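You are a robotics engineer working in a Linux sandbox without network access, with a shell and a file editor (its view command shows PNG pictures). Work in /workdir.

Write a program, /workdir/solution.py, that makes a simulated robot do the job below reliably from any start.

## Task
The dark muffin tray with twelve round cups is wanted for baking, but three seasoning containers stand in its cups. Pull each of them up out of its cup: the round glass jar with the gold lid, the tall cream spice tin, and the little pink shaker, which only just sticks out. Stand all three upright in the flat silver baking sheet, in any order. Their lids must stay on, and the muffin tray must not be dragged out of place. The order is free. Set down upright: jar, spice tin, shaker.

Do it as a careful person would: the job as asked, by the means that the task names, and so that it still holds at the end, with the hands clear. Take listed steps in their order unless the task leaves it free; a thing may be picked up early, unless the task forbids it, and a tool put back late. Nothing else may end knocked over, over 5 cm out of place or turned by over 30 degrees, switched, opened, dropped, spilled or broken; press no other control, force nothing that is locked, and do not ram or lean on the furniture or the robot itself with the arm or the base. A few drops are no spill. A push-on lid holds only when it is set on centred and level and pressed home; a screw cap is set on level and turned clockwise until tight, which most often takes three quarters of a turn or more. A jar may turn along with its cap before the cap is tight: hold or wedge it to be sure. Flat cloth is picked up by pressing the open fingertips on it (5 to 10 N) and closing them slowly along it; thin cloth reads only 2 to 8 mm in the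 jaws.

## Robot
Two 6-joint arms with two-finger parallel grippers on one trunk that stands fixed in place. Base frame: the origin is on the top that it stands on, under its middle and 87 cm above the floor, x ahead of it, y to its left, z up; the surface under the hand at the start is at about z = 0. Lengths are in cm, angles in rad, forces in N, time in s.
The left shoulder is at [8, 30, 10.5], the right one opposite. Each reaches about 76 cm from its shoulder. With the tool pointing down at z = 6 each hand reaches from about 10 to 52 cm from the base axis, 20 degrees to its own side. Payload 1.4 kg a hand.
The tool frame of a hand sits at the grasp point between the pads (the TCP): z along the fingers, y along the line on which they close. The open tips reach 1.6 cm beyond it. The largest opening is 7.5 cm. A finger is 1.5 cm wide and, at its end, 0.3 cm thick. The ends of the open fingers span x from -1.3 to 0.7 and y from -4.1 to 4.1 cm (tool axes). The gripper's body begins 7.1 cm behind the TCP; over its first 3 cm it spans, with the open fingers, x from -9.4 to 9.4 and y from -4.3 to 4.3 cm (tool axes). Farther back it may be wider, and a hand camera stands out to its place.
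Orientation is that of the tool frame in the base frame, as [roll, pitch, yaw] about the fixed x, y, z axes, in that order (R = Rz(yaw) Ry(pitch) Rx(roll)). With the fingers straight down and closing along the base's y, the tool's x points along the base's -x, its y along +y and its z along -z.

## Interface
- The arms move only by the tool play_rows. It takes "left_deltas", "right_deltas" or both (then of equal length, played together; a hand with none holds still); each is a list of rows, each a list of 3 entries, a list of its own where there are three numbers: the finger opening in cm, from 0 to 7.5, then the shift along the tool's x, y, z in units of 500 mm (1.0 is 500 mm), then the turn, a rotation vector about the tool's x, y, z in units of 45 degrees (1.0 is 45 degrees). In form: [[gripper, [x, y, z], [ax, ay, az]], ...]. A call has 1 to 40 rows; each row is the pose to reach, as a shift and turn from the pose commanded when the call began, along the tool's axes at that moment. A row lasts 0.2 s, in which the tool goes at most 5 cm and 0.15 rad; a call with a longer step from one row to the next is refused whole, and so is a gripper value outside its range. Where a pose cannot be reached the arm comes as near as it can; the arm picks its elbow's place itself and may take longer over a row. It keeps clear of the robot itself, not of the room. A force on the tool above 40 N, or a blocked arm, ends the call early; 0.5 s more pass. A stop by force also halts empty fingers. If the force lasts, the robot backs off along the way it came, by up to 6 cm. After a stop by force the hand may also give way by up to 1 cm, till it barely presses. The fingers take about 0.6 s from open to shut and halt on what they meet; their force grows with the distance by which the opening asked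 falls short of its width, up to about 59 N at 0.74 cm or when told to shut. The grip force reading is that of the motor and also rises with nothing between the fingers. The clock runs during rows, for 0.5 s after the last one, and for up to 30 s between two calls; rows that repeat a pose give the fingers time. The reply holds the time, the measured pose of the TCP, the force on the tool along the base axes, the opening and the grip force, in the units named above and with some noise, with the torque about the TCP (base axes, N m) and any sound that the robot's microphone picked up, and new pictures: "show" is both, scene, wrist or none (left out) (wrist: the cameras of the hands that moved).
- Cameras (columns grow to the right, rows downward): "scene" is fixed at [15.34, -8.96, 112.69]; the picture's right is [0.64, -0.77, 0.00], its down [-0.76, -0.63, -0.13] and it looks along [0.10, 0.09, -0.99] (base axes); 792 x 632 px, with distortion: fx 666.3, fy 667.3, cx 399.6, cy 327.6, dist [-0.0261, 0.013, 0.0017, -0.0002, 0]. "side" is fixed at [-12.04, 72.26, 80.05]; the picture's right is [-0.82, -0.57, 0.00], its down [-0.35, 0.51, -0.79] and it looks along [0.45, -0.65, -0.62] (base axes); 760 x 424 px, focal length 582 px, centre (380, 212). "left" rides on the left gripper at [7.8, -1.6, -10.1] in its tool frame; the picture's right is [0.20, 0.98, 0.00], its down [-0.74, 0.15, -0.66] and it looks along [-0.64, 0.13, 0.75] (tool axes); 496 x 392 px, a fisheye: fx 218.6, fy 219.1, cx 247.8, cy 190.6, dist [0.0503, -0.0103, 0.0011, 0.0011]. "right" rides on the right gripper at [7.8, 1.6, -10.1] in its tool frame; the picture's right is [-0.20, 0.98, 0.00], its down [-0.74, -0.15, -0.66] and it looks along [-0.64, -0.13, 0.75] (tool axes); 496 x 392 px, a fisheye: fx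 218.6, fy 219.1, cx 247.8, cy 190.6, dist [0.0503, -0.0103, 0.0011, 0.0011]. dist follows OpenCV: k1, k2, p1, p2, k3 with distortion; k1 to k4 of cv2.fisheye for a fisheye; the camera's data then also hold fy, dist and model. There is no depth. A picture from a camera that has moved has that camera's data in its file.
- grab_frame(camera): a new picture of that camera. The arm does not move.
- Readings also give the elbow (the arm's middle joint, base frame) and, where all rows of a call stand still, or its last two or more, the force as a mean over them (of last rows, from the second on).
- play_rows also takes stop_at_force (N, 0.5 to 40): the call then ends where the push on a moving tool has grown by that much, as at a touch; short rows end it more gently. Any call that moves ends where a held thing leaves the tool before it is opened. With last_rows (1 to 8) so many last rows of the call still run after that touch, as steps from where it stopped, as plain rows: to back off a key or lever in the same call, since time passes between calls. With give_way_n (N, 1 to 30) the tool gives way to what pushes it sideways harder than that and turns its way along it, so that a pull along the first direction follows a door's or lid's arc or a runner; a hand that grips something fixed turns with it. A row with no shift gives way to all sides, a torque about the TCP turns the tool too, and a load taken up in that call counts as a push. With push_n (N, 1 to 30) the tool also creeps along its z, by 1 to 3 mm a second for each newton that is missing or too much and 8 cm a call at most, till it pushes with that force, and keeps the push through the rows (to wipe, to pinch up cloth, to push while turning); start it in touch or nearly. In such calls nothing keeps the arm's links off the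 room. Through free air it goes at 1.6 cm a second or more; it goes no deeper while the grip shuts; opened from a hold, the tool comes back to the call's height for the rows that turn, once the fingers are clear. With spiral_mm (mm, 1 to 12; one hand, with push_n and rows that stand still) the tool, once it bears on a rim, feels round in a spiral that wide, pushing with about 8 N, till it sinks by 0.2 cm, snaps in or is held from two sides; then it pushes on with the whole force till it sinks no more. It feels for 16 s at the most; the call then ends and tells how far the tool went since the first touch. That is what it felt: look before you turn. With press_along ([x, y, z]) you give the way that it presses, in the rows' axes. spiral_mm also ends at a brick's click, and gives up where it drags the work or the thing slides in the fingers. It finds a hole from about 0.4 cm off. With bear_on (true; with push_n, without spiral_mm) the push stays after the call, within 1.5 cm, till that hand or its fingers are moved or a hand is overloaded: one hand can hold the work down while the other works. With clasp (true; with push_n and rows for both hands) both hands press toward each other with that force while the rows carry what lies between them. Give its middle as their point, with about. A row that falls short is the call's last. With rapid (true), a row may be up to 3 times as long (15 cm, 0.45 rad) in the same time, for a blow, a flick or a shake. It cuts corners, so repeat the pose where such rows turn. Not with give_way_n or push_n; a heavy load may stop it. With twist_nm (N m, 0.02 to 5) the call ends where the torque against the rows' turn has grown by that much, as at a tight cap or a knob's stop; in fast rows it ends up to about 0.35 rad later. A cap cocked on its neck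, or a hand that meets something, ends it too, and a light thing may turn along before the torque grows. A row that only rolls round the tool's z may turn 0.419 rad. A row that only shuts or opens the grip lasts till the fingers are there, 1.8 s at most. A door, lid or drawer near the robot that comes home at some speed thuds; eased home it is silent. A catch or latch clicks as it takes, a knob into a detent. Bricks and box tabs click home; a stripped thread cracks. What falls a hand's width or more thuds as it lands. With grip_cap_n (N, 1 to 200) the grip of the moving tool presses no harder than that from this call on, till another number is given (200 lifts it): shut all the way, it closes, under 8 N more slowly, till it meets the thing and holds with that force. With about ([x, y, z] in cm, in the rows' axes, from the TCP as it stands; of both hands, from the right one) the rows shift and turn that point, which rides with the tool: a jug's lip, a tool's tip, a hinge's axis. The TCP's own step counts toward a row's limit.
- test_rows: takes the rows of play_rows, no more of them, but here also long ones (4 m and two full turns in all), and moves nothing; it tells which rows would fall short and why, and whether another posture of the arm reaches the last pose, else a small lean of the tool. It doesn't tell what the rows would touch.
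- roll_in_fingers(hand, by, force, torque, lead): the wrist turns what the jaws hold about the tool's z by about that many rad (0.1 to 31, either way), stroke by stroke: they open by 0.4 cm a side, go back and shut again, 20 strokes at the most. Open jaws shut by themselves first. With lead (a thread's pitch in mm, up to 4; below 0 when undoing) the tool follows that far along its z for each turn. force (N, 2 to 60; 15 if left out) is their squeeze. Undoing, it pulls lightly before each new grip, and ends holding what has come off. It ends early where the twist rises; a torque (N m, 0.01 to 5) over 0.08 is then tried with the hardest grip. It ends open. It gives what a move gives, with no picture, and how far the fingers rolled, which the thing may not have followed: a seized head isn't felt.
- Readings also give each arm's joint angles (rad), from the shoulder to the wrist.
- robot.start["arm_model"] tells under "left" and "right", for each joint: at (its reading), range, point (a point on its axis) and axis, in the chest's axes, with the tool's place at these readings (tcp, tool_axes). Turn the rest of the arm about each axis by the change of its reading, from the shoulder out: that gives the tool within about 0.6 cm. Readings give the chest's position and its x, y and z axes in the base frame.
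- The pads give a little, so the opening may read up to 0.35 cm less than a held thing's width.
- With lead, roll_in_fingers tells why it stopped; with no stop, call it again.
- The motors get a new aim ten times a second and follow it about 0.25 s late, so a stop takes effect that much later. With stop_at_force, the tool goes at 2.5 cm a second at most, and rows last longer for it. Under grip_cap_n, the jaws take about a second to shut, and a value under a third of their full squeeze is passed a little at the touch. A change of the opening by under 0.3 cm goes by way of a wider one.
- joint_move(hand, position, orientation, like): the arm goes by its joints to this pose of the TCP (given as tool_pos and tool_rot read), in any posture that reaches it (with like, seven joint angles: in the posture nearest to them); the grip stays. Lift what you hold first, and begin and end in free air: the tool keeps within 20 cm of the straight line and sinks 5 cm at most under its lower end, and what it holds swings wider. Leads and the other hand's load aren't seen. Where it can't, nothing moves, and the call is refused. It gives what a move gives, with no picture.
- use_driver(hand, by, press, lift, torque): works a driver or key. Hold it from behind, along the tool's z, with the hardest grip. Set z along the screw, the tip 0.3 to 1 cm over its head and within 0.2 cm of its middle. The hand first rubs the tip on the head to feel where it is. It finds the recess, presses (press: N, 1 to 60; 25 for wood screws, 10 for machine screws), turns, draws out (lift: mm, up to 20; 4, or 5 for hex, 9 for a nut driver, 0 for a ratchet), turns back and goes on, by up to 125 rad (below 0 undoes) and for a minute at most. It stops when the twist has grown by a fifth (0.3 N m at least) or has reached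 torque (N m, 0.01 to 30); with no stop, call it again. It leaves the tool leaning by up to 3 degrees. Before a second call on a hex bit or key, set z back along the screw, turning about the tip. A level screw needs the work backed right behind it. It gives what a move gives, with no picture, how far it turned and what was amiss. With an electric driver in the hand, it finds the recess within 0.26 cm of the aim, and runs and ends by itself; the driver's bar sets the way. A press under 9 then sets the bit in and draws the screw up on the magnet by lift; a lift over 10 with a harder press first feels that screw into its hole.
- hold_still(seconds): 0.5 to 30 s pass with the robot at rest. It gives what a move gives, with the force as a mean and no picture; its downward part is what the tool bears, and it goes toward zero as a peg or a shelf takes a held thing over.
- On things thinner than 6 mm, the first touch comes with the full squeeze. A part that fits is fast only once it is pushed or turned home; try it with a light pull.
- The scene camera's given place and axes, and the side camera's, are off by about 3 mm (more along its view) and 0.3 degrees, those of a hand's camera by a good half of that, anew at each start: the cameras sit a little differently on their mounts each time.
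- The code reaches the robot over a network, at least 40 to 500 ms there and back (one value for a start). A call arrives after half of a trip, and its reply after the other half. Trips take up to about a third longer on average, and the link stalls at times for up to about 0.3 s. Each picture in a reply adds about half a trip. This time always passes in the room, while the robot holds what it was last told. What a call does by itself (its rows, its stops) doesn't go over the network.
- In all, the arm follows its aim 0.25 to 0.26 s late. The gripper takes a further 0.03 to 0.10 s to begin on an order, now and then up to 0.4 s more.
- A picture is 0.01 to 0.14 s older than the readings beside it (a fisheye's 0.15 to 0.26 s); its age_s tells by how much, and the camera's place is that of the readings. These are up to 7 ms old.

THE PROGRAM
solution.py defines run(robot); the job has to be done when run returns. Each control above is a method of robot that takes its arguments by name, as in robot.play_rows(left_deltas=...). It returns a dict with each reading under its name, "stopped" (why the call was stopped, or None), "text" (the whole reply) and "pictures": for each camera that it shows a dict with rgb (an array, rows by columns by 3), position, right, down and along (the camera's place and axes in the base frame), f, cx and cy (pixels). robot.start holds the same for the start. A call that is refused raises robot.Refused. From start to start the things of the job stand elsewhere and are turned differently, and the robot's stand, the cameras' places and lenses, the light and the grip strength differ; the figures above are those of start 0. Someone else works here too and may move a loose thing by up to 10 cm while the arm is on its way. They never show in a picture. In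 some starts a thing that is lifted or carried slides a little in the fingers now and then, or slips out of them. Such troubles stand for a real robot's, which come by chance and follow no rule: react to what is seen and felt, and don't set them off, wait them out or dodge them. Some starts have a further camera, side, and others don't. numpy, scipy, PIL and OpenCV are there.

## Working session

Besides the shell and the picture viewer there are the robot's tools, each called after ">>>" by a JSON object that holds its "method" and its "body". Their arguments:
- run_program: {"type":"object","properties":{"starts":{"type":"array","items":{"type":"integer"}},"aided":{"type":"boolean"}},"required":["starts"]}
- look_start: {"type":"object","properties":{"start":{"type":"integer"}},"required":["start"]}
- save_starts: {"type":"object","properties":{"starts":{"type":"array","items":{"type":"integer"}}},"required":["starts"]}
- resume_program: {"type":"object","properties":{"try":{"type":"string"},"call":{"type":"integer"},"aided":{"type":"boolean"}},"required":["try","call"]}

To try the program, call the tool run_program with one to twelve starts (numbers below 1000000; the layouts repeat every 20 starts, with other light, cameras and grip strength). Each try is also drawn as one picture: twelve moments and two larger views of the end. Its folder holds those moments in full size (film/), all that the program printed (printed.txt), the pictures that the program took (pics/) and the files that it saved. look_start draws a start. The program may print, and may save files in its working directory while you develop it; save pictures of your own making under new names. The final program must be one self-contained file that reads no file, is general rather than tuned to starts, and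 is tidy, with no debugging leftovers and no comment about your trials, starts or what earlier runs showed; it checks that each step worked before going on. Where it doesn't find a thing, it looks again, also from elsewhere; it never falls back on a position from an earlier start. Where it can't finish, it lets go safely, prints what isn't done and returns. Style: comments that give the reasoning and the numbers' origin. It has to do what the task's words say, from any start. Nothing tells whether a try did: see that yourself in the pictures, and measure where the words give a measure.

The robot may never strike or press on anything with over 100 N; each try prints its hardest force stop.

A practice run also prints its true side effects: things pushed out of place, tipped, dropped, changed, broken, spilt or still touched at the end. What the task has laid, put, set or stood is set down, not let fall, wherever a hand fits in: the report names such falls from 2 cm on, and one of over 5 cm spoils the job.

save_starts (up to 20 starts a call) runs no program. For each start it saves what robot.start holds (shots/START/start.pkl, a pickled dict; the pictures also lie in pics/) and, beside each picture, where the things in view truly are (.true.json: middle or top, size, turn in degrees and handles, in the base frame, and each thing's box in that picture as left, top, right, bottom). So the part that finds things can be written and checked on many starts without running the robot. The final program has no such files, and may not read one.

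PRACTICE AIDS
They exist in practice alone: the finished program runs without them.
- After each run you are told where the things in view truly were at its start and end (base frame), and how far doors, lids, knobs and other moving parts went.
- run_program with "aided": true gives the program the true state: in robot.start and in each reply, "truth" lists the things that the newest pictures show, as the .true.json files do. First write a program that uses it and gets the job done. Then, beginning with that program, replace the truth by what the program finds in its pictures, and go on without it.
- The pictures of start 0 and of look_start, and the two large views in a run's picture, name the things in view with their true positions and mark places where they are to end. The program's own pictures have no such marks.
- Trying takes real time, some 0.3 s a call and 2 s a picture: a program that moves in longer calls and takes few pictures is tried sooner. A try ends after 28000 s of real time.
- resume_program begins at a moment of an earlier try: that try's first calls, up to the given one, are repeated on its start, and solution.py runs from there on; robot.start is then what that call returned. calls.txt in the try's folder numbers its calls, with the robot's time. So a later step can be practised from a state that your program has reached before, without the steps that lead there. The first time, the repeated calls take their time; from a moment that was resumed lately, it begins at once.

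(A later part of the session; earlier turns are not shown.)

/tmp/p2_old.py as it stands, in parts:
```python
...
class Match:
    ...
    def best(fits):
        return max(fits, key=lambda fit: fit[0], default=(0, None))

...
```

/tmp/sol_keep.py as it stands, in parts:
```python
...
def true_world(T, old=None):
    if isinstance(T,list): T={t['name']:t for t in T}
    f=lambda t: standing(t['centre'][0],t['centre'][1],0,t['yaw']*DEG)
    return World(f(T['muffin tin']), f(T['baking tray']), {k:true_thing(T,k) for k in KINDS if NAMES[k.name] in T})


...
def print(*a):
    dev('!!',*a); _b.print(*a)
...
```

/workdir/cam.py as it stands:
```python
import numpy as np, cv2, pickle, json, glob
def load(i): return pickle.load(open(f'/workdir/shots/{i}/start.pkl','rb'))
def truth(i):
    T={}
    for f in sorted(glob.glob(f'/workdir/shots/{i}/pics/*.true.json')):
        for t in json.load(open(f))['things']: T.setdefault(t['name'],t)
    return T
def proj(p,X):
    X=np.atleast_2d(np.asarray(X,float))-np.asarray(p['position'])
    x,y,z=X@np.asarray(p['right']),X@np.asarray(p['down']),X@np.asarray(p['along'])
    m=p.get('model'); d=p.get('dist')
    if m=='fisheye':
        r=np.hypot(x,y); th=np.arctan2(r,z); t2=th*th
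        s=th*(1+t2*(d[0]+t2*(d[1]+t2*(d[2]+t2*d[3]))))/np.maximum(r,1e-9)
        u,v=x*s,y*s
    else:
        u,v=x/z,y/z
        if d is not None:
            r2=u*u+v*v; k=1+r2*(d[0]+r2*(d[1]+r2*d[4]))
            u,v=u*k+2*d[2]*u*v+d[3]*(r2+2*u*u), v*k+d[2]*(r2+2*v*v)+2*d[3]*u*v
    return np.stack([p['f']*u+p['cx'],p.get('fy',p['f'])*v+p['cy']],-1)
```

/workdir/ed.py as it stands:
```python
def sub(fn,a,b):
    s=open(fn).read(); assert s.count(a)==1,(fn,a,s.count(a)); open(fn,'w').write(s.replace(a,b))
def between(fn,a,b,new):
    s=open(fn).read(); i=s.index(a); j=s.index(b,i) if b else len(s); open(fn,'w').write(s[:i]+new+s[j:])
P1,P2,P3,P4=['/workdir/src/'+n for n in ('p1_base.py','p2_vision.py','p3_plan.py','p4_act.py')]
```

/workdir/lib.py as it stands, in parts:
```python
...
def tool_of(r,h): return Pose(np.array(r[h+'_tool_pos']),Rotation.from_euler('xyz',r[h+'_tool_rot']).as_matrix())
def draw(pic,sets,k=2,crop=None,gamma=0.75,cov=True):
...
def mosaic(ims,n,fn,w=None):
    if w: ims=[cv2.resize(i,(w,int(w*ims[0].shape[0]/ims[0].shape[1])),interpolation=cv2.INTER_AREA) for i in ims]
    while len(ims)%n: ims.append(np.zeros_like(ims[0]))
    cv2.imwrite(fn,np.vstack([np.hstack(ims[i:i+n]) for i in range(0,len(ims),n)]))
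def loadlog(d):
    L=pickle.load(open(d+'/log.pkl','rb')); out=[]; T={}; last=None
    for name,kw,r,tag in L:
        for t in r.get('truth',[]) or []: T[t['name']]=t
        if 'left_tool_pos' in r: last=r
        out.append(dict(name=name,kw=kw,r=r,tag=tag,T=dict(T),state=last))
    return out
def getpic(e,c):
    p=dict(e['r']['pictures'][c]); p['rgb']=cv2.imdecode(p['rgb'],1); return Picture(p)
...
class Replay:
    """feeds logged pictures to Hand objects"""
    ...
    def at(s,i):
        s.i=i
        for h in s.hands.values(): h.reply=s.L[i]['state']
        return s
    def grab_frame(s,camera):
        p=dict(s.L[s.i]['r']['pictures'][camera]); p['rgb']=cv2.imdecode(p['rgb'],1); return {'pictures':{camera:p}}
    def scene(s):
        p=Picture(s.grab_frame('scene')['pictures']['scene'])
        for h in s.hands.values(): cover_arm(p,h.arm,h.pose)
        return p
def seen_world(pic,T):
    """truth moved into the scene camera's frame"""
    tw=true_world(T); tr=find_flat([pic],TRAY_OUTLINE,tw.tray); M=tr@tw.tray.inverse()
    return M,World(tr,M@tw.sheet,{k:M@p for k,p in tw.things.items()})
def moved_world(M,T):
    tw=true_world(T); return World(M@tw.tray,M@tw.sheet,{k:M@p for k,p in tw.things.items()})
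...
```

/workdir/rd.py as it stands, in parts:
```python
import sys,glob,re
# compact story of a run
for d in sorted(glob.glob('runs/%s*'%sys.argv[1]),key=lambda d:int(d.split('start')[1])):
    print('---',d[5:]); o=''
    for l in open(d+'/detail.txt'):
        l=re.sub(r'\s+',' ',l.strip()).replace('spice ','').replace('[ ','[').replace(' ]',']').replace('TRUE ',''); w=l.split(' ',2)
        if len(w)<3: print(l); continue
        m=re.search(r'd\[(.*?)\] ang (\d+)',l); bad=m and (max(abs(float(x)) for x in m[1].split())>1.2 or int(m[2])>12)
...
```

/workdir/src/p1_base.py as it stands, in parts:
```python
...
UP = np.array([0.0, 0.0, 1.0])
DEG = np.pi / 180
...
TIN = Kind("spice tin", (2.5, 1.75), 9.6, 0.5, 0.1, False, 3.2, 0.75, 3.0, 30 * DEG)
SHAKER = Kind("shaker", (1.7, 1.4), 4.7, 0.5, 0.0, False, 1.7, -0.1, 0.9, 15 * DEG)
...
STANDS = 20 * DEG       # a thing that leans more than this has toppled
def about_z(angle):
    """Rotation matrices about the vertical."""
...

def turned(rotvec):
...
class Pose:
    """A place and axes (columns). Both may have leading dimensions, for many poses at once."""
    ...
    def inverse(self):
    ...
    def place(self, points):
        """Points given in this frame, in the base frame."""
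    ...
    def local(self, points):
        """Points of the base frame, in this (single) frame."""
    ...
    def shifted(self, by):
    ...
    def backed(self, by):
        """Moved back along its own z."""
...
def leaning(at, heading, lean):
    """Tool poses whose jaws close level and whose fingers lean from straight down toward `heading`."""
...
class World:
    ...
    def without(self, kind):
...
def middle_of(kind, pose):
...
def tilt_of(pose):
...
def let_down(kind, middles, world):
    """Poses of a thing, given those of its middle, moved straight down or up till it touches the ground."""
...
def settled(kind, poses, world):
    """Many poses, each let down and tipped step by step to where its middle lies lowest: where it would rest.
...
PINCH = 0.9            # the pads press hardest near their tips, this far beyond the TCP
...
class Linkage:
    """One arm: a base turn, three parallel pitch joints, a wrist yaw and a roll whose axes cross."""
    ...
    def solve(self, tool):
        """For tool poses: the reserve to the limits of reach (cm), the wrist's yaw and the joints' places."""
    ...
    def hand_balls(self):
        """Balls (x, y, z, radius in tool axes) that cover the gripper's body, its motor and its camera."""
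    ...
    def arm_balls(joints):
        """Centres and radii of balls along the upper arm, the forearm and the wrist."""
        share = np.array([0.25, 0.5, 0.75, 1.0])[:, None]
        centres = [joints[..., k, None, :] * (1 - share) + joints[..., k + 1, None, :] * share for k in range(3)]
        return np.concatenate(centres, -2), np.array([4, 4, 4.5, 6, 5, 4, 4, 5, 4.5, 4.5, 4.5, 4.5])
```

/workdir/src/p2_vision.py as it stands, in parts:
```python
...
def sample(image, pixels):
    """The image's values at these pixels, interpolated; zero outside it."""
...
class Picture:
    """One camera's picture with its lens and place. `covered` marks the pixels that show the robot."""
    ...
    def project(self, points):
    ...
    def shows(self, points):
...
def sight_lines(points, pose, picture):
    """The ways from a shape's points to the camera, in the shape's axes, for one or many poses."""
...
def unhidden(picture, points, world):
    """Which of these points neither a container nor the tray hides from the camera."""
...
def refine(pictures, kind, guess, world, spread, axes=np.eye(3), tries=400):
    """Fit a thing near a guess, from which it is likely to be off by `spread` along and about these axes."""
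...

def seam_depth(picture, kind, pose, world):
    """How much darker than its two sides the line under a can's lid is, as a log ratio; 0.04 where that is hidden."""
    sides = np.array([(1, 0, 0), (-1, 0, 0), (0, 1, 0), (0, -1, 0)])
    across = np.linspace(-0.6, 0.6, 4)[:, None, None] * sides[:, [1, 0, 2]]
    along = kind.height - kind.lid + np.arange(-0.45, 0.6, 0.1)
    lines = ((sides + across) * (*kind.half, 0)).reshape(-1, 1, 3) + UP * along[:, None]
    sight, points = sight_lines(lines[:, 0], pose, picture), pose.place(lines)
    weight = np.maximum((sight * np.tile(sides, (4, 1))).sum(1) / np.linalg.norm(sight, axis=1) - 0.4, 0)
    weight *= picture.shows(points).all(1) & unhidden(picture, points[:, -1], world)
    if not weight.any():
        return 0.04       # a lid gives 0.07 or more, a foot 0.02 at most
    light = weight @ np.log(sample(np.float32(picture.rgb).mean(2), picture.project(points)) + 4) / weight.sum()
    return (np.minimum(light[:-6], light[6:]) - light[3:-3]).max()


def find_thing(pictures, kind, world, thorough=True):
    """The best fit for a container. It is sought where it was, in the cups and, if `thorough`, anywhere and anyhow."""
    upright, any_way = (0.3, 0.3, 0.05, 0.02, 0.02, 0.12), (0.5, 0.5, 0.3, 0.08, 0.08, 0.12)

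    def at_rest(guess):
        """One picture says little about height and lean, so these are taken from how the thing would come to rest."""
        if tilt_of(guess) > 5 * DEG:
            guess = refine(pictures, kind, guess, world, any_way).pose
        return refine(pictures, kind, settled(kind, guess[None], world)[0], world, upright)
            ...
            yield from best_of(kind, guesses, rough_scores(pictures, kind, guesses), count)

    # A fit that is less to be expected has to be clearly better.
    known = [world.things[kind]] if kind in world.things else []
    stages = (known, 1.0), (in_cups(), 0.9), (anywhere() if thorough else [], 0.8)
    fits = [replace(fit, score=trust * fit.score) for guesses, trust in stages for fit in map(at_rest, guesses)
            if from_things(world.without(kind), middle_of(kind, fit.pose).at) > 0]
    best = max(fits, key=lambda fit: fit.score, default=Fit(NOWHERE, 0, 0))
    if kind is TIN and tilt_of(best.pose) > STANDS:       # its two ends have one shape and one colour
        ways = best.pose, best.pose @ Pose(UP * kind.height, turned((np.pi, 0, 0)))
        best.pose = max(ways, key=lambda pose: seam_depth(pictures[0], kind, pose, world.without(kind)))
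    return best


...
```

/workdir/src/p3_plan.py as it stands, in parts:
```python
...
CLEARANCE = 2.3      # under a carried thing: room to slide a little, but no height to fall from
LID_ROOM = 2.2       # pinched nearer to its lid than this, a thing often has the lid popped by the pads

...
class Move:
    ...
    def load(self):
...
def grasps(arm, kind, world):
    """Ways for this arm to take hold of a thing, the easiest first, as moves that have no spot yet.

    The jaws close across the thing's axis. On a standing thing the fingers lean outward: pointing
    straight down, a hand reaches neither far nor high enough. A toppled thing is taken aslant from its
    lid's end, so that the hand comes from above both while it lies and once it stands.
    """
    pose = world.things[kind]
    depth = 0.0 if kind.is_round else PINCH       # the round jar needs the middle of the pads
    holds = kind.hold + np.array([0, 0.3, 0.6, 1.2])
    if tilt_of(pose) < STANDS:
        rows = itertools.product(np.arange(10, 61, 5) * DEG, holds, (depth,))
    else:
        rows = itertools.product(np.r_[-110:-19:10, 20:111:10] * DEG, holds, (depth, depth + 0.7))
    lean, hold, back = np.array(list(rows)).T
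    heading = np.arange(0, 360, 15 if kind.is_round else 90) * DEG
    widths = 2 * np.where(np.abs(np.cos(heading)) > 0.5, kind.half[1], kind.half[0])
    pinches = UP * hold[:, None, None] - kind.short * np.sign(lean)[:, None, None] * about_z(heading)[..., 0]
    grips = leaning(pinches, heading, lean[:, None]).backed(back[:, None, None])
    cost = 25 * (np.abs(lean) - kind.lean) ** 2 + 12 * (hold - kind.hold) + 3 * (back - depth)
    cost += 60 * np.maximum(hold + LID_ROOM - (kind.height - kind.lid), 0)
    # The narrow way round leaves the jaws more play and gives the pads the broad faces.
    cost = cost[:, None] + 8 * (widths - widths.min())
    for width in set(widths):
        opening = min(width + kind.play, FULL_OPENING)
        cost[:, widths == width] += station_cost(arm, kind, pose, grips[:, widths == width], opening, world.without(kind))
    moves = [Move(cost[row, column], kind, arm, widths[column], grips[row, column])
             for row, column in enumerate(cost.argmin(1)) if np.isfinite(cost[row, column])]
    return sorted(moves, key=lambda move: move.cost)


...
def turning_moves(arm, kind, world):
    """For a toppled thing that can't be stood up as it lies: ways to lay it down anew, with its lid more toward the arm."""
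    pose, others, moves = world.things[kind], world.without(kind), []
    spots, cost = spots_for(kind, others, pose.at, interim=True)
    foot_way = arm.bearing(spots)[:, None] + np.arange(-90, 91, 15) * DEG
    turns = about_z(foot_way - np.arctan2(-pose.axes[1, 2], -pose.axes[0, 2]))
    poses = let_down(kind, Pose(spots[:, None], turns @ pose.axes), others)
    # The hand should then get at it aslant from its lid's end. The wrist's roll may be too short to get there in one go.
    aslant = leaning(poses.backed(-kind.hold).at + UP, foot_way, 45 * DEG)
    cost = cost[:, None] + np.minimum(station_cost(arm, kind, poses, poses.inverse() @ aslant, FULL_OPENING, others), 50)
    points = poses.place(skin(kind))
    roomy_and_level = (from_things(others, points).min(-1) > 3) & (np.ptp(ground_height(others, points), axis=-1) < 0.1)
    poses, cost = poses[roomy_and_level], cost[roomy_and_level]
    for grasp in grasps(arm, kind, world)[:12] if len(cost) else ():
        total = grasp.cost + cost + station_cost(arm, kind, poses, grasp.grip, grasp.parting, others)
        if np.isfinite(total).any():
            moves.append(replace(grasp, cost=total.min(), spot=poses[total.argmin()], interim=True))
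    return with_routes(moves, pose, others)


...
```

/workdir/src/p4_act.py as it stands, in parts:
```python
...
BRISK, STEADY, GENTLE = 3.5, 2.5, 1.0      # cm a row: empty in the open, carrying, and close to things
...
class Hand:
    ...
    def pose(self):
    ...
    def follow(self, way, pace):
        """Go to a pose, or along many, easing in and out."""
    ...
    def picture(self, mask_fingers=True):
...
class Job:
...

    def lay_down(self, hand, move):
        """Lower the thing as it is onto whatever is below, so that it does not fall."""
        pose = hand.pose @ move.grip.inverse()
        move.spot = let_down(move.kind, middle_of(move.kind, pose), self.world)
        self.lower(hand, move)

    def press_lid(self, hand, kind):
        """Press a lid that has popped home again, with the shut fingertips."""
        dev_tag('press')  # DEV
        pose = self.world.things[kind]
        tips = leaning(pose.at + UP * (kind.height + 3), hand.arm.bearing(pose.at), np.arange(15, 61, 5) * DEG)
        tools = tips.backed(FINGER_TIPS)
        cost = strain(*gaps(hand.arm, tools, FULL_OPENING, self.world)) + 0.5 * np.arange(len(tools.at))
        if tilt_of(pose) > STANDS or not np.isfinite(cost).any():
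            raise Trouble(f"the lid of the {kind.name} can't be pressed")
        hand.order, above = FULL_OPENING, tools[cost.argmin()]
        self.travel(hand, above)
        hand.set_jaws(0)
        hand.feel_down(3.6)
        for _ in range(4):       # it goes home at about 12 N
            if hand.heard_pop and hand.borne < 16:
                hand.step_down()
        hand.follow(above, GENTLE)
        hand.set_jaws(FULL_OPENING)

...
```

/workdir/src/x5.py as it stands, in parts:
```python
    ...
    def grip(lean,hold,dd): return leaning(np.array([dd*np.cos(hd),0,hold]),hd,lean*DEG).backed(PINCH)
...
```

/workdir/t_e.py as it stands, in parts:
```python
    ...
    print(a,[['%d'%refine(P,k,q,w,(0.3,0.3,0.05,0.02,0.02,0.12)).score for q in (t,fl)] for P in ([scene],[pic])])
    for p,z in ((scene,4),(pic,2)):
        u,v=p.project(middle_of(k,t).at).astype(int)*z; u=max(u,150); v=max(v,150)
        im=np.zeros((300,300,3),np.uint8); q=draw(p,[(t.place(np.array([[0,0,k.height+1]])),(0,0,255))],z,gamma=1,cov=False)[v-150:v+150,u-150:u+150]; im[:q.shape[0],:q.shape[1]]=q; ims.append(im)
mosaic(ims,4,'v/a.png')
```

>>> {"method": "run_program", "body": {"starts": [133,134,135,136,137,138], "aided": true}}

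```text
start 133: the program ran to its end; ended at 730 s after 222 calls; force stops 0; side effects: salt pot tipped; flower tin/cap was pushed out of place; salt pot/cap was pushed out of place; flower tin/cap came off; salt pot/cap came off; picture: runs/022_start133/film.png
truly, at the start (base frame, cm): clove jar middle [21.8, -31.0, 7.9], turned 180.0 degrees; baking sheet top [46.0, 1.1, 0.4], turned -179.0 degrees; flowered spice tin middle [38.3, -39.0, 7.5], turned -180.0 degrees; salt shaker middle [30.0, -23.0, 2.5], turned 180.0 degrees; spice tin lid middle [38.3, -39.0, 12.4], turned -180.0 degrees; salt shaker lid middle [30.0, -23.0, 4.9], turned 180.0 degrees; muffin tin middle [30.0, -35.0, 1.6], turned -90.0 degrees; clove jar lid middle [22.0, -31.0, 12.4], turned 180.0 degrees; baking tray middle [46.0, 1.1, 0.9], turned -179.0 degrees
truly, at the end (base frame, cm): clove jar middle [35.8, 4.8, 5.3], turned -153.0 degrees; baking sheet top [46.0, 1.1, 0.4], turned -179.0 degrees; flowered spice tin middle [34.6, -6.1, 5.0], turned -173.0 degrees; salt shaker middle [40.3, -8.2, 1.8], turned -22.0 degrees; muffin tin middle [30.0, -35.0, 1.6], turned -90.0 degrees
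Trouble: dropped.
Trouble: dropped.
Trouble: the left hand was stopped: stopped in row 7 (left hand): the held thing left the tool; the commanded pose is now the measured one.
Trouble: the lid of the shaker can't be pressed.
Trouble: dropped.
Trouble: the lid of the spice tin can't be pressed.
Trouble: the lid of the spice tin can't be pressed.
Not done: the lid of the spice tin has come loose.
Not done: the lid of the shaker has come loose.

start 134: the program ran to its end; ended at 738 s after 217 calls; force stops 0; side effects: salt pot tipped; picture: runs/022_start134/film.png
truly, at the start (base frame, cm): clove jar middle [25.5, -11.0, 7.9], turned 180.0 degrees; baking sheet top [38.5, 30.2, 0.4], turned -36.0 degrees; flowered spice tin middle [42.0, -19.0, 7.5], turned -180.0 degrees; salt shaker middle [33.7, -3.0, 2.5], turned 180.0 degrees; spice tin lid middle [42.0, -19.0, 12.4], turned -180.0 degrees; baking tray middle [38.5, 30.2, 0.9], turned -36.0 degrees; muffin tin middle [33.7, -15.0, 1.6], turned -90.0 degrees; clove jar lid middle [25.7, -11.0, 12.4], turned 180.0 degrees; salt shaker lid middle [33.7, -3.0, 4.9], turned 180.0 degrees
truly, at the end (base frame, cm): clove jar middle [37.3, 31.0, 5.3], turned -120.0 degrees; baking sheet top [38.5, 30.2, 0.4], turned -36.0 degrees; flowered spice tin middle [42.8, 21.7, 5.0], turned 45.0 degrees; salt shaker middle [31.1, 29.7, 1.8], turned -37.0 degrees; clove jar lid middle [37.3, 31.0, 9.8], turned -120.0 degrees; salt shaker lid middle [32.6, 31.6, 1.8], turned -37.0 degrees
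Trouble: dropped.
Trouble: dropped.
Trouble: dropped.
Trouble: the shaker is not where it was.
Trouble: the shaker is not where it was.
Trouble: there is no way to stand the shaker down.
Trouble: there is no way to stand the shaker down.
Not done: the shaker does not stand on the baking sheet.

start 135: the program ran to its end; ended at 458 s after 127 calls; force stops 0; side effects: none; picture: runs/022_start135/film.png
truly, at the start (base frame, cm): clove jar middle [21.8, -24.9, 7.9], turned 180.0 degrees; baking sheet top [32.8, 20.8, 0.4], turned -117.0 degrees; flowered spice tin middle [38.3, -32.9, 7.5], turned -180.0 degrees; salt shaker middle [30.0, -16.9, 2.5], turned 180.0 degrees; spice tin lid middle [38.3, -32.9, 12.4], turned -180.0 degrees; salt shaker lid middle [30.0, -16.9, 4.9], turned 180.0 degrees; muffin tin middle [30.0, -28.9, 1.6], turned -90.0 degrees; baking tray middle [32.8, 20.8, 0.9], turned -117.0 degrees; clove jar lid middle [22.0, -24.9, 12.4], turned 180.0 degrees
truly, at the end (base frame, cm): clove jar middle [31.8, 21.7, 5.3], turned -84.0 degrees; baking sheet top [32.8, 20.8, 0.4], turned -117.0 degrees; flowered spice tin middle [31.3, 6.3, 5.0], turned -115.0 degrees; salt shaker middle [23.4, 13.0, 2.5], turned -126.0 degrees; muffin tin middle [30.0, -28.9, 1.6], turned -90.0 degrees; clove jar lid middle [31.8, 21.7, 9.8], turned -84.0 degrees
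Trouble: dropped.
Trouble: dropped.
Trouble: dropped.

start 136: the program ran to its end; ended at 570 s after 181 calls; force stops 0; side effects: none; picture: runs/022_start136/film.png
truly, at the start (base frame, cm): clove jar middle [26.0, -11.0, 7.9], turned 180.0 degrees; baking sheet top [28.7, 28.7, 0.4], turned -96.0 degrees; flowered spice tin middle [42.5, -19.0, 7.5], turned -180.0 degrees; salt shaker middle [34.2, -3.0, 2.5], turned 180.0 degrees; spice tin lid middle [42.5, -19.0, 12.4], turned -180.0 degrees; baking tray middle [28.7, 28.7, 0.9], turned -96.0 degrees; muffin tin middle [34.2, -15.0, 1.6], turned -90.0 degrees; clove jar lid middle [26.2, -11.0, 12.4], turned 180.0 degrees; salt shaker lid middle [34.2, -3.0, 4.9], turned 180.0 degrees
truly, at the end (base frame, cm): clove jar middle [24.2, 24.1, 5.3], turned -116.0 degrees; baking sheet top [28.7, 28.7, 0.4], turned -96.0 degrees; flowered spice tin middle [33.5, 29.9, 5.0], turned 121.0 degrees; salt shaker middle [32.8, 16.7, 2.5], turned -62.0 degrees; spice tin lid middle [33.5, 29.9, 9.8], turned 121.0 degrees; clove jar lid middle [24.2, 24.1, 9.8], turned -116.0 degrees; baking tray middle [28.7, 28.7, 0.9], turned -96.0 degrees
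Trouble: dropped.
Trouble: dropped.
Trouble: dropped.
Trouble: the shaker is not where it was.
Trouble: the shaker is not where it was.

start 137: the program ran to its end; ended at 479 s after 150 calls; force stops 0; side effects: none; picture: runs/022_start137/film.png
truly, at the start (base frame, cm): clove jar middle [38.7, 11.0, 7.9], turned 0.0 degrees; baking sheet top [36.8, -28.6, 0.4], turned 136.0 degrees; flowered spice tin middle [22.2, 19.0, 7.5], turned 0.0 degrees; salt shaker middle [30.5, 3.0, 2.5], turned 0.0 degrees; baking tray middle [36.8, -28.6, 0.9], turned 136.0 degrees; clove jar lid middle [38.5, 11.0, 12.4], turned 0.0 degrees; spice tin lid middle [22.2, 19.0, 12.4], turned 0.0 degrees; muffin tin middle [30.5, 15.0, 1.6], turned 90.0 degrees; salt shaker lid middle [30.5, 3.0, 4.9], turned 0.0 degrees
truly, at the end (base frame, cm): clove jar middle [37.3, -22.5, 5.3], turned -65.0 degrees; baking sheet top [36.8, -28.6, 0.4], turned 136.0 degrees; flowered spice tin middle [26.4, -24.6, 5.0], turned 44.0 degrees; salt shaker middle [32.2, -13.5, 2.5], turned -59.0 degrees; spice tin lid middle [26.4, -24.6, 9.8], turned 44.0 degrees; baking tray middle [36.8, -28.6, 0.9], turned 136.0 degrees
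Trouble: dropped.
Trouble: dropped.
Trouble: dropped.

start 138: the program ran to its end; ended at 641 s after 225 calls; force stops 0; side effects: flower tin/cap was pushed out of place; flower tin/cap came off; picture: runs/022_start138/film.png
truly, at the start (base frame, cm): clove jar middle [29.1, -11.0, 7.9], turned 180.0 degrees; baking sheet top [38.7, 29.1, 0.4], turned 30.0 degrees; flowered spice tin middle [45.6, -19.0, 7.5], turned -180.0 degrees; salt shaker middle [37.3, -3.0, 2.5], turned 180.0 degrees; baking tray middle [38.7, 29.1, 0.9], turned 30.0 degrees; spice tin lid middle [45.6, -19.0, 12.4], turned -180.0 degrees; muffin tin middle [37.3, -15.0, 1.6], turned -90.0 degrees; clove jar lid middle [29.3, -11.0, 12.4], turned 180.0 degrees; salt shaker lid middle [37.3, -3.0, 4.9], turned 180.0 degrees
truly, at the end (base frame, cm): clove jar middle [28.3, 26.3, 5.3], turned -106.0 degrees; baking sheet top [38.8, 29.5, 0.4], turned 29.0 degrees; flowered spice tin middle [39.6, 24.7, 5.0], turned 79.0 degrees; salt shaker middle [29.1, 15.8, 2.9], turned 5.0 degrees; clove jar lid middle [28.3, 26.3, 9.8], turned -106.0 degrees
Trouble: dropped.
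Trouble: dropped.
Trouble: the left hand was stopped: stopped in row 7 (left hand): the arm was blocked (forearm on something outside); the commanded pose is now the measured one.
Trouble: dropped.
Trouble: the shaker keeps coming down askew.
Trouble: the shaker keeps coming down askew.
Not done: the lid of the spice tin has come loose.
```

```bash
cd /workdir && python3 rd.py 022_start13[348] | sed 's/close [a-z]* q [0-9.]* \[[^]]*\] d\[[-0-9. ]*\] ang [0-3] /ok/g; s/|[0-9]* ok(tilt \([0-9]*\))/t\1/g' | cut -c1-330; python3 t_pop.py 022 | grep "pop\|snap"; grep -B7 -A2 "blocked" runs/022_start138/detail.txt | cut -c1-150 | head -12
```

```text
--- 022_start133

8 == tin right lean 20 w 3.5 |20 dropped. t88
26 == shaker right lean 10 w 2.8 |38 dropped. t88 t89
46 == shaker left lean 49 w 3.4 |57 left hand was stopped: stopped in row 7 (left hand): held |59 lid of shaker can't be pressed. t88 |66 close shaker q 0.04 [39.6 -10.8 1.8] d[0.1 0.4 -0.2] ang 90 (tilt 0) t0
67 == jar left lean 50 w 6.2 |81 dropped. t89 t88
89 == jar left lean 40 w 6.2 t88
120 == tin right lean 20 w 3.5 interim |141 lid of tin can't be pressed. t89
146 == tin left lean 19 w 3.5 interim |157 held d[-0.1 -0.2 0.1] ang 93 |159 held d[-0. -0.3 0.1] ang 91 |166 lid of tin can't be pressed. |171 close tin q 0.27 [21.1 -15.5 2.5] d[-0.1 0.2 -0.5] ang 89 (tilt 0)
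171 == tin left lean 49 w 3.5 |175 thing q 0.13 d[-0.1 0.1 -0.1] ang 88 (tilt 0) |177 thing q 0.12 d[-0.1 0.2 -0.1] ang 88 (tilt 0) |182 held d[0. -0.7 0.1] ang 91 t0 t0 t0 |222 Not done: lid of tin has come loose. |222 Not done: lid of shaker has come loose.
--- 022_start134

8 == jar left lean 43 w 6.2 |21 dropped. t0
27 == jar left lean 39 w 6.2
55 == tin right lean 45 w 3.5 |67 dropped. t66
73 == shaker left lean 35 w 2.8 |86 dropped. t66 |95 close shaker q 0.23 [32.7 31.4 2.1] d[-0.3 -0.1 0.3] ang 178 (tilt 89)
95 == shaker left lean 50 w 2.8 |98 thing q 0.02 d[0.1 -0.2 0.2] ang 175 (tilt 89) |98 shaker is not where it was. t66 |105 close shaker q 0.26 [32.8 31.3 2.1] d[-0.2 -0.1 0.3] ang 178 (tilt 89)
105 == shaker left lean 50 w 2.8 |108 thing q 0.02 d[0.1 -0.2 0.2] ang 174 (tilt 89) |108 shaker is not where it was. t66 t89
115 == tin right lean 35 w 3.5 interim t0 t89
144 == tin left lean 25 w 3.5 t89
169 == shaker left lean 10 w 3.4 interim |179 there is no way to stand shaker down. t89
193 == shaker left lean 10 w 3.4 interim |203 there is no way to stand shaker down. t89 |217 Not done: shaker does not stand on baking sheet.
--- 022_start138

8 == jar right lean 42 w 6.2 |20 dropped. t0
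26 == tin right lean 44 w 3.5 |38 dropped. t88
45 == tin left lean 39 w 5.0 |51 left hand was stopped: stopped in row 7 (left hand): arm  t8 t88
60 == tin left lean 39 w 5.0 |70 held d[-0.3 -0.2 0.1] ang 88 t30
104 == jar right lean 21 w 6.2
131 == shaker right lean 25 w 2.8 |143 dropped. t89
150 == shaker right lean 39 w 2.8 |185 shaker keeps coming down askew. |210 shaker keeps coming down askew. |224 close shaker q 0.18 [29. 15.6 0.4] d[-0.1 -0.2 -0.4] ang 10 (tilt 10) |225 Not done: lid of tin has come loose.
022_start133 shaker lean 49 w 3.4  pop@grip
022_start133 tin lean 20 w 3.5 3.2 3.5 3.5 pop@down
022_start138 tin lean 39 w 5.0 5.6 5.7 5.7 pop@in
 45 survey == spice tin left lean 39 w 5.0 
 46 pre    l t203 [27.6 14.1 11.4] err [-0.21 -0.03  0.09] 0.6 F [0.1, 1.0, 0.8] op 7.49 g 0.0  
 48 pre    look 0.86 [-0.06 -0.18 -0.39] [0.2 0.3 0.7]
 48 pre    thing q 0.54 TRUE d[0.2 0.2 0.1] ang 1 (tilt 88)
 49 mid    l t207 [30.2 15.4  8. ] err [ 0.49 -0.99  0.11] 3.7 F [-0.4, -1.7, 5.7] op 7.49 g 0.0  
 50 mid    look 0.83 [-0.12 -0.25  0.06] [-0.2 -0.5 -0.2]
 50 mid    thing q 0.63 TRUE d[0.1 0.1 0.1] ang 1 (tilt 88)
 51 in     l t210 [32.8 15.2  6.6] err [ 1.34 -3.45  2.11] 11.4 F [0.0, 3.4, 7.6] op 7.49 g 0.1 stopped in row 7 (left hand): the arm was blocked (for
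 51 in     !! Trouble: the left hand was stopped: stopped in row 7 (left hand): the arm was blocked (forearm on something outside); the commanded pose
 52 back   l t213 [27.7 11.5 13.8] err [-0.16  0.3  -0.47] 2.4 F [-0.6, 3.8, -1.2] op 7.49 g 0.1  
 53 survey l t221 [19.1 51.3 21.2] err [-0.42 -0.14 -0.1 ] 0.7 F [-0.1, -0.2, -1.5] op 7.49 g 0.1  
```

```bash
cd /workdir && python3 - <<'EOF'
from lib import *
np.set_printoptions(suppress=True,precision=1,linewidth=200)
L=loadlog('runs/022_start138'); a=Linkage('left',L[0]['r'])
for i in (46,49,51):
    r=L[i]['r']; t=tool_of(r,'left'); res,yaw,J=a.solve(t); print(i,np.array(r['left_joint angles'])/DEG,r['left_elbow'],'res %.1f'%res,J.round(1).tolist(),r.get('heard'))
w=true_world(L[50]['T']); print({k.name:p.at for k,p in w.things.items()})
im=draw(getpic(L[47],'scene'),[(J,(0,0,255))],2,cov=False); u,v=getpic(L[47],'scene').project(J[2]).astype(int)*2
ims=[im[max(v-300,0):,max(u-300,0):][:600,:600]]
im2=cv2.resize(draw(getpic(L[50],'left'),[],2,cov=False),(760,600)); 
cv2.imwrite('v/a.png',np.hstack([cv2.resize(ims[0],(600,600)),im2]))
EOF
```

```text
46 [ 66.2  14.    0.  108.2  76.8 126.5 -50.7] [9.39, 22.3, 36.09] res 2.9 [[6.8, 28.2, 10.5], [9.4, 22.3, 36.1], [19.0, 0.4, 28.1], [18.1, 2.6, 21.1]] None
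49 [ 60.7  13.    0.  116.2  62.7 128.9 -58.4] [9.88, 23.1, 36.19] res 6.6 [[7.0, 28.2, 10.5], [9.9, 23.1, 36.2], [21.0, 3.2, 25.4], [20.3, 4.5, 18.2]] None
51 [ 57.   12.5   0.  120.5  49.5 131.7 -62.9] [10.2, 23.51, 36.31] res 10.1 [[7.1, 28.3, 10.5], [10.2, 23.5, 36.3], [22.2, 5.1, 23.9], [22.0, 5.3, 16.5]] None
{'jar': array([27.4, -2.9,  3.2]), 'spice tin': array([34.2, 21.8,  2.1]), 'shaker': array([37.3, -3. ,  0.4])}
```

View /workdir/v/a.png

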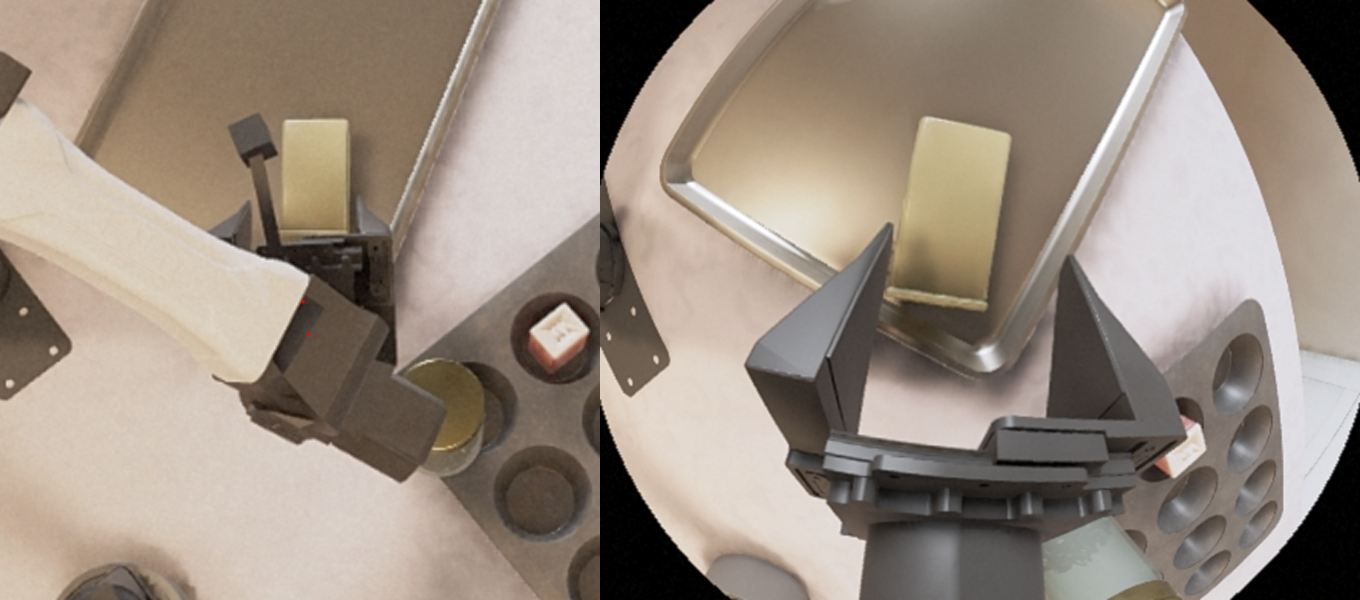

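```bash
cd /workdir && cat > t_arm.py <<'EOF'
from lib import *
ims=[]
def show(pic,a,t,z=2):
    J=a.solve(t)[2]; c,r=a.arm_balls(J); hb=a.hand_balls(); c=np.concatenate([c,t.place(hb[:,:3])]); r=np.r_[r,hb[:,3]]
    im=draw(pic,[(J,(0,0,255))],z,cov=False)
    for p,q in zip(c,r):
        cv2.circle(im,tuple((pic.project(p)*z).astype(int)),int(z*pic.focal[0]*q/pic.pose.local(p)[2]),(0,255,0),1)
    u,v=(pic.project(J[3])*z).astype(int); im=cv2.copyMakeBorder(im,220,220,220,220,0); ims.append(im[v:v+440,u:u+440])
L=loadlog('runs/022_start138'); show(getpic(L[47],'scene'),Linkage('left',L[0]['r']),tool_of(L[46]['r'],'left'))
s=load(0)
for h in ('left','right'): show(Picture(s['pictures']['side']),Linkage(h,s),tool_of(s,h),2 if h=='left' else 3)
mosaic(ims,3,'v/a.png')
EOF
python3 t_arm.py
```

```text
(no output)
```

View /workdir/v/a.png

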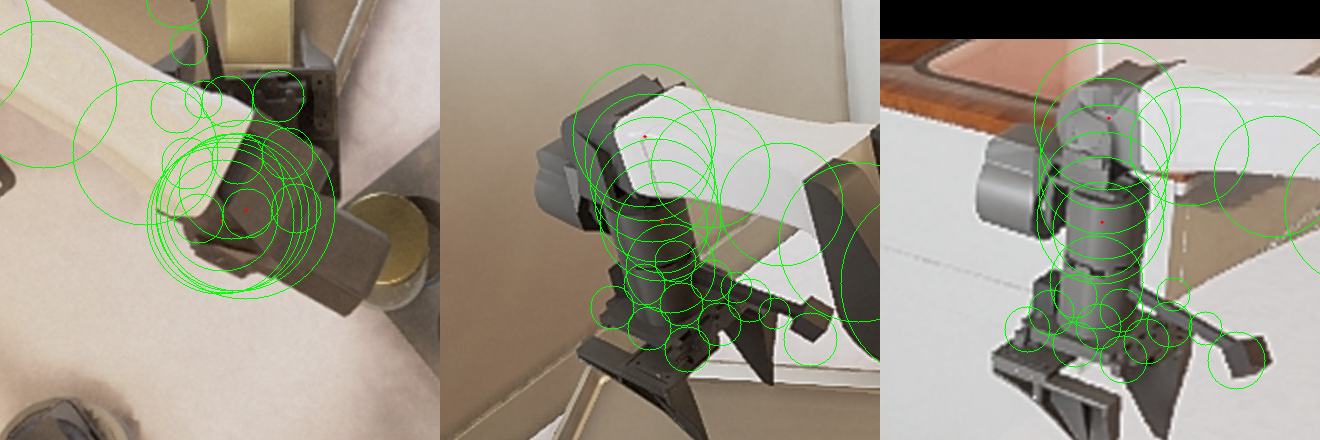

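```bash
cd /workdir && cat > /tmp/e5.py <<'EOF'
from ed import *
sub(P1,'''        """Centres and radii of balls along the upper arm, the forearm and the wrist."""
''','''        """Centres and radii of balls along the upper arm, the forearm, the wrist and the motor that juts from it."""
''')
sub(P1,'''        return np.concatenate(centres, -2), np.array([4, 4, 4.5, 6, 5, 4, 4, 5, 4.5, 4.5, 4.5, 4.5])''',
'''        shoulder, _, wrist, cross = np.moveaxis(joints[..., None, :], -3, 0)
        jut = np.cross(cross - wrist, np.cross(UP, cross - shoulder))
        centres.append(cross + jut / np.linalg.norm(jut, axis=-1, keepdims=True) * [[4.5], [7.5]])
        return np.concatenate(centres, -2), np.array([4, 4, 4.5, 6, 5, 4, 4, 5, 4.5, 4.5, 4.5, 4.5, 4, 4])''')
EOF
python3 /tmp/e5.py; python3 t_arm.py; cp v/a.png v/b.png
sed -n '/^150/,/^186/p' runs/022_start138/detail.txt | grep "held\|spot\|!!" | cut -c1-120 | head -9;  sed -n '/^169 survey ==/,/^182/p' runs/022_start134/detail.txt | grep "held\|spot\|!!\|grip" | cut -c1-120
sed -e 's/k=TIN/k=SHAKER/; s/((scene,4),(pic,2))/((scene,7),(pic,4))/; s/mosaic(ims,4/mosaic(ims,6/' t_e.py > t_e3.py;  python3 t_e3.py 022_start134:95 022_start138:150 019_start135:69; python3 -c "
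import cv2,numpy as np
a,b=cv2.imread('v/a.png'),cv2.imread('v/b.png'); f=lambda i:cv2.resize(i,(1320,i.shape[0]*1320//i.shape[1])); cv2.imwrite('v/a.png',np.vstack([f(a),f(b)]))"
```

```text
162 lift   held [-1.3 -0.1  2.9] tilt 88 TRUE d[-0.1  0.1  0. ] ang 1 (tilt 89)
164 carry  held [-1.3 -0.1  3. ] tilt 0 TRUE d[0.1 0.3 0.6] ang 1 (tilt 1)
168 down   held [-1.4 -0.1  3. ] tilt 0 TRUE d[0.1 0.2 0.4] ang 0 (tilt 0)
170 lift   held [-1.4 -0.1  3. ] tilt 0 TRUE d[0.1 0.3 0.6] ang 0 (tilt 0)
172 carry  held [-1.4 -0.1  3. ] tilt 0 TRUE d[0.1 0.2 0.6] ang 0 (tilt 0)
177 down   held [-1.3 -0.1  3. ] tilt 0 TRUE d[0.2 0.2 0.4] ang 1 (tilt 0)
179 lift   held [-1.3 -0.1  3. ] tilt 0 TRUE d[0.2 0.2 0.6] ang 1 (tilt 0)
181 carry  held [-1.4 -0.1  3. ] tilt 0 TRUE d[0.2 0.2 0.6] ang 1 (tilt 0)
185 down   held [-1.4 -0.1  3. ] tilt 0 TRUE d[0.1 0.2 0.4] ang 0 (tilt 0)
177 grip   l t621 [31.3 29.4  2.3] err [ 0.02 -0.02 -0.09] 0.1 F [-0.6, 0.2, 0.9] op 3.35 g 52.8  
179 lift   held [0.  0.7 2. ] tilt 92 TRUE d[-0.1  0.1 -0.1] ang 2 (tilt 89)
179 carry  !! Trouble: there is no way to stand the shaker down.
022_start134:95 [['29', '29'], ['29', '26']]
022_start138:150 [['25', '8'], ['22', '5']]
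019_start135:69 [['-6', '-6'], ['41', '41']]
```

View /workdir/v/a.png

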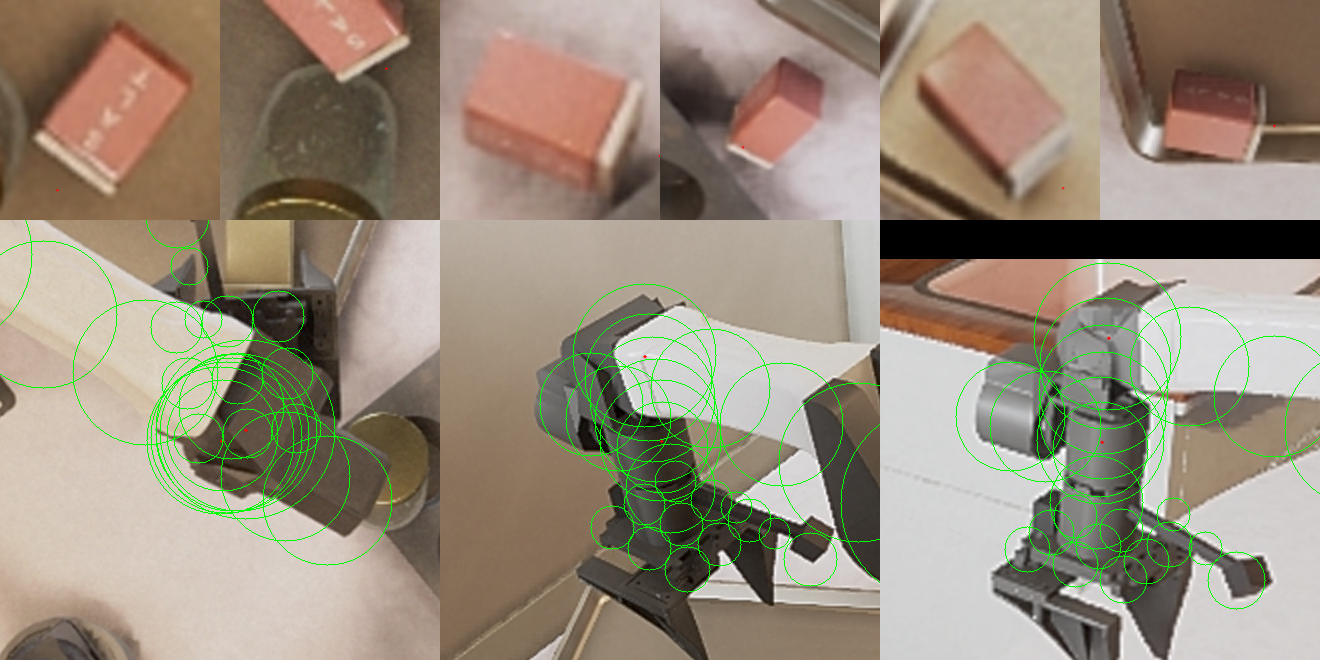

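```bash
cd /workdir && cat > /tmp/e6.py <<'EOF'
from ed import *
between(P2,'def seam_depth(','def find_thing(','''def lid_shows(picture, kind, pose, world):
    """Above zero if a can's top end looks like its lid from the side, below if like its foot, and zero if it is hidden."""
    sides = np.array([(1, 0, 0), (-1, 0, 0), (0, 1, 0), (0, -1, 0)])
    across = np.linspace(-0.6, 0.6, 4)[:, None, None] * sides[:, [1, 0, 2]]
    along = kind.height - kind.lid + np.arange(-0.45, 0.6, 0.1)
    lines = ((sides + across) * (*kind.half, 0)).reshape(-1, 1, 3) + UP * along[:, None]
    sight, points = sight_lines(lines[:, 0], pose, picture), pose.place(lines)
    weight = np.maximum((sight * np.tile(sides, (4, 1))).sum(1) / np.linalg.norm(sight, axis=1) - 0.4, 0)
    weight *= picture.shows(points).all(1) & unhidden(picture, points[:, -1], world)
    if not weight.any():
        return 0.0
    red, green, _ = np.average(np.log(sample(np.float32(picture.rgb), picture.project(points)) + 4), 0, weight).T
    if kind is SHAKER:       # its body is redder than its lid by about 0.5
        return (red - green)[0] - (red - green)[7] - 0.2
    # The tin is all one colour, but the line under its lid is darker than both its sides by 0.07 or more.
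    return (np.minimum(green[:-6], green[6:]) - green[3:-3]).max() - 0.04


''')
sub(P2,'''    if kind is TIN and tilt_of(best.pose) > STANDS:       # its two ends have one shape and one colour
''','''    if not kind.is_round and tilt_of(best.pose) > STANDS:       # a can's outline fits as well end for end
''')
sub(P2,'seam_depth(pictures[0]','lid_shows(pictures[0]')
between(P3,'''    depth = 0.0 if kind.is_round''','''    # The narrow way''','''    if tilt_of(pose) < STANDS:
        rows = itertools.product(np.arange(10, 61, 5) * DEG, (0, 0.3, 0.6, 1.2), (0,))
    else:       # pinched a little over its axis, it leaves the fingertips more room over the ground
        rows = itertools.product(np.r_[-110:-19:10, 20:111:10] * DEG, (-0.3, 0.3, 0.9), (0, 0.6))
    lean, higher, shorter = np.array(list(rows)).T
    heading = np.arange(0, 360, 15 if kind.is_round else 90) * DEG
    widths = 2 * np.where(np.abs(np.cos(heading)) > 0.5, kind.half[1], kind.half[0])
    hold, short = kind.hold + higher, (kind.short + shorter) * np.sign(lean)
    pinches = UP * hold[:, None, None] - short[:, None, None] * about_z(heading)[..., 0]
    grips = leaning(pinches, heading, lean[:, None]).backed(0 if kind.is_round else PINCH)   # the jar needs the pads' middle
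    cost = 25 * (np.abs(lean) - kind.lean) ** 2 + 12 * higher + 3 * shorter
    cost += 60 * np.maximum(hold + LID_ROOM - (kind.height - kind.lid), 0)
''')
sub(P3,'spot=poses[total.argmin()], interim=True))','spot=poses[total.argmin()].shifted(UP * HOVER), interim=True))')
sub(P3,'LID_ROOM = ','HOVER = 0.7          # a thing on its side is let go this high, as pressing it down would pop its lid\nLID_ROOM = ')
between(P4,'    def lay_down(','    def press_lid(','''    def lay_down(self, hand, move):
        """Bring the thing as it is to just over whatever is below, so that it does not fall."""
        pose = hand.pose @ move.grip.inverse()
        rest = let_down(move.kind, middle_of(move.kind, pose), self.world)
        hand.follow(hand.pose.shifted(rest.at + UP * HOVER - pose.at), GENTLE)

''')
EOF
python3 /tmp/e6.py; cat > t_e2.py <<'EOF'
from lib import *
def rep(n,P,k,w):
    t=settled(k,w.things[k][None],w)[0]; F=Pose(UP*k.height,turned((np.pi,0,0))); o=n[4:]
    for q in (t,t@F):
        q=refine(P,k,q,w,(0.3,0.3,0.05,0.02,0.02,0.12)).pose; a,b=(q,q@F) if q.axes[:,2]@t.axes[:,2]>0 else (q@F,q)
        o+=' %.2f/%.2f'%(lid_shows(P[0],k,a,w.without(k)),lid_shows(P[0],k,b,w.without(k)))
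    return o
for k in (TIN,SHAKER):
  out=[]
  for d in sorted(glob.glob('runs/019_*')+glob.glob('runs/022_*')):
    L=loadlog(d); R=Replay(L); M=None; last=None
    for i,e in enumerate(L):
        if e['name']=='grab_frame' and e['kw']['camera']=='scene' and e['tag']=='survey':
            if M is None: M,_=seen_world(R.at(i).scene(),e['T'])
            w=moved_world(M,e['T']); p=w.things[k]
            if tilt_of(p)>30*DEG and abs(p.axes[:2,2]).max()>.1 and (last is None or np.linalg.norm(last-p.at)>2): last=p.at; out.append(rep(d.replace('start','')+':%d'%i,[R.at(i).scene()],k,w))
  print(k.name,*out,sep=' |')
EOF
OMP_NUM_THREADS=1 python3 t_e2.py; OMP_NUM_THREADS=1 python3 t_ly.py | cut -c1-150
```

```text
spice tin |/019_130:28 0.09/-0.04 0.10/-0.02 |/019_133:24 0.17/-0.04 0.16/-0.04 |/019_134:105 0.19/-0.03 0.19/-0.04 |/019_135:24 0.02/-0.04 0.02/-0.04 |/022_133:24 0.26/-0.04 0.24/-0.04 |/022_133:144 0.22/-0.04 0.21/-0.04 |/022_134:71 0.02/-0.04 0.02/-0.04 |/022_136:68 0.27/-0.04 0.26/-0.07 |/022_137:25 0.17/-0.04 0.17/-0.04 |/022_138:43 0.11/-0.04 0.10/-0.04
shaker |/019_130:107 -0.14/-0.21 -0.14/-0.21 |/019_131:111 -0.04/-0.23 -0.04/-0.23 |/019_132:109 0.07/-0.22 -0.20/-0.30 |/019_133:42 -0.05/-0.13 -0.05/-0.13 |/019_134:48 -0.03/-0.21 -0.03/-0.21 |/019_135:67 -0.03/-0.16 -0.03/-0.16 |/022_133:42 -0.04/-0.22 -0.04/-0.22 |/022_134:90 0.04/-0.22 0.04/-0.22 |/022_136:112 -0.14/-0.23 -0.14/-0.23 |/022_136:138 -0.01/-0.18 -0.01/-0.18 |/022_138:148 0.08/-0.17 0.08/-0.17
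130 spice tin rim 22.9  | l dist 45 rel -149 grasps [110] | r dist 58 rel 141 grasps [] MOVES [] 0s
130 shaker rim 4.5  | l dist 36 rel -149 grasps [90, 100, 110] | r dist 70 rel 151 grasps [] MOVES [] 1s
    turn left 65 [29.4 30.1  2.1] then [('l', 26)]  2s
131 shaker rim -8.1  | l dist 31 rel -59 grasps [100] | r dist 46 rel -158 grasps [] MOVES [] 0s
    turn left 80 [24.9  8.1  2.5] then [('r', 22)]  1s
132 shaker rim -3.9  | l dist 36 rel -38 grasps [] | r dist 47 rel -128 grasps [] MOVES [] 0s
133 spice tin rim 13.2  | l dist 69 rel -117 grasps [] | r dist 41 rel -177 grasps [100, 110] MOVES [] 1s
    turn right 67 [16.5 -0.7  3.2] then [('r', 7)]  1s
134 shaker rim -13.1  | l dist 35 rel -158 grasps [100, 110] | r dist 65 rel 136 grasps [] MOVES [] 1s
    turn left 98 [42.3 32.1  2.5] then [('l', 30)]  3s
135 shaker rim -4.2  | l dist 38 rel -88 grasps [80, 90, 100, 110] | r dist 41 rel 174 grasps [100, 110] MOVES [] 2s
    turn left 42 [35.5  4.2  2.5] then [('l', 73)]  2s
    turn right 72 [30.1 -5.   2.1] then [('r', 20)]  1s
```

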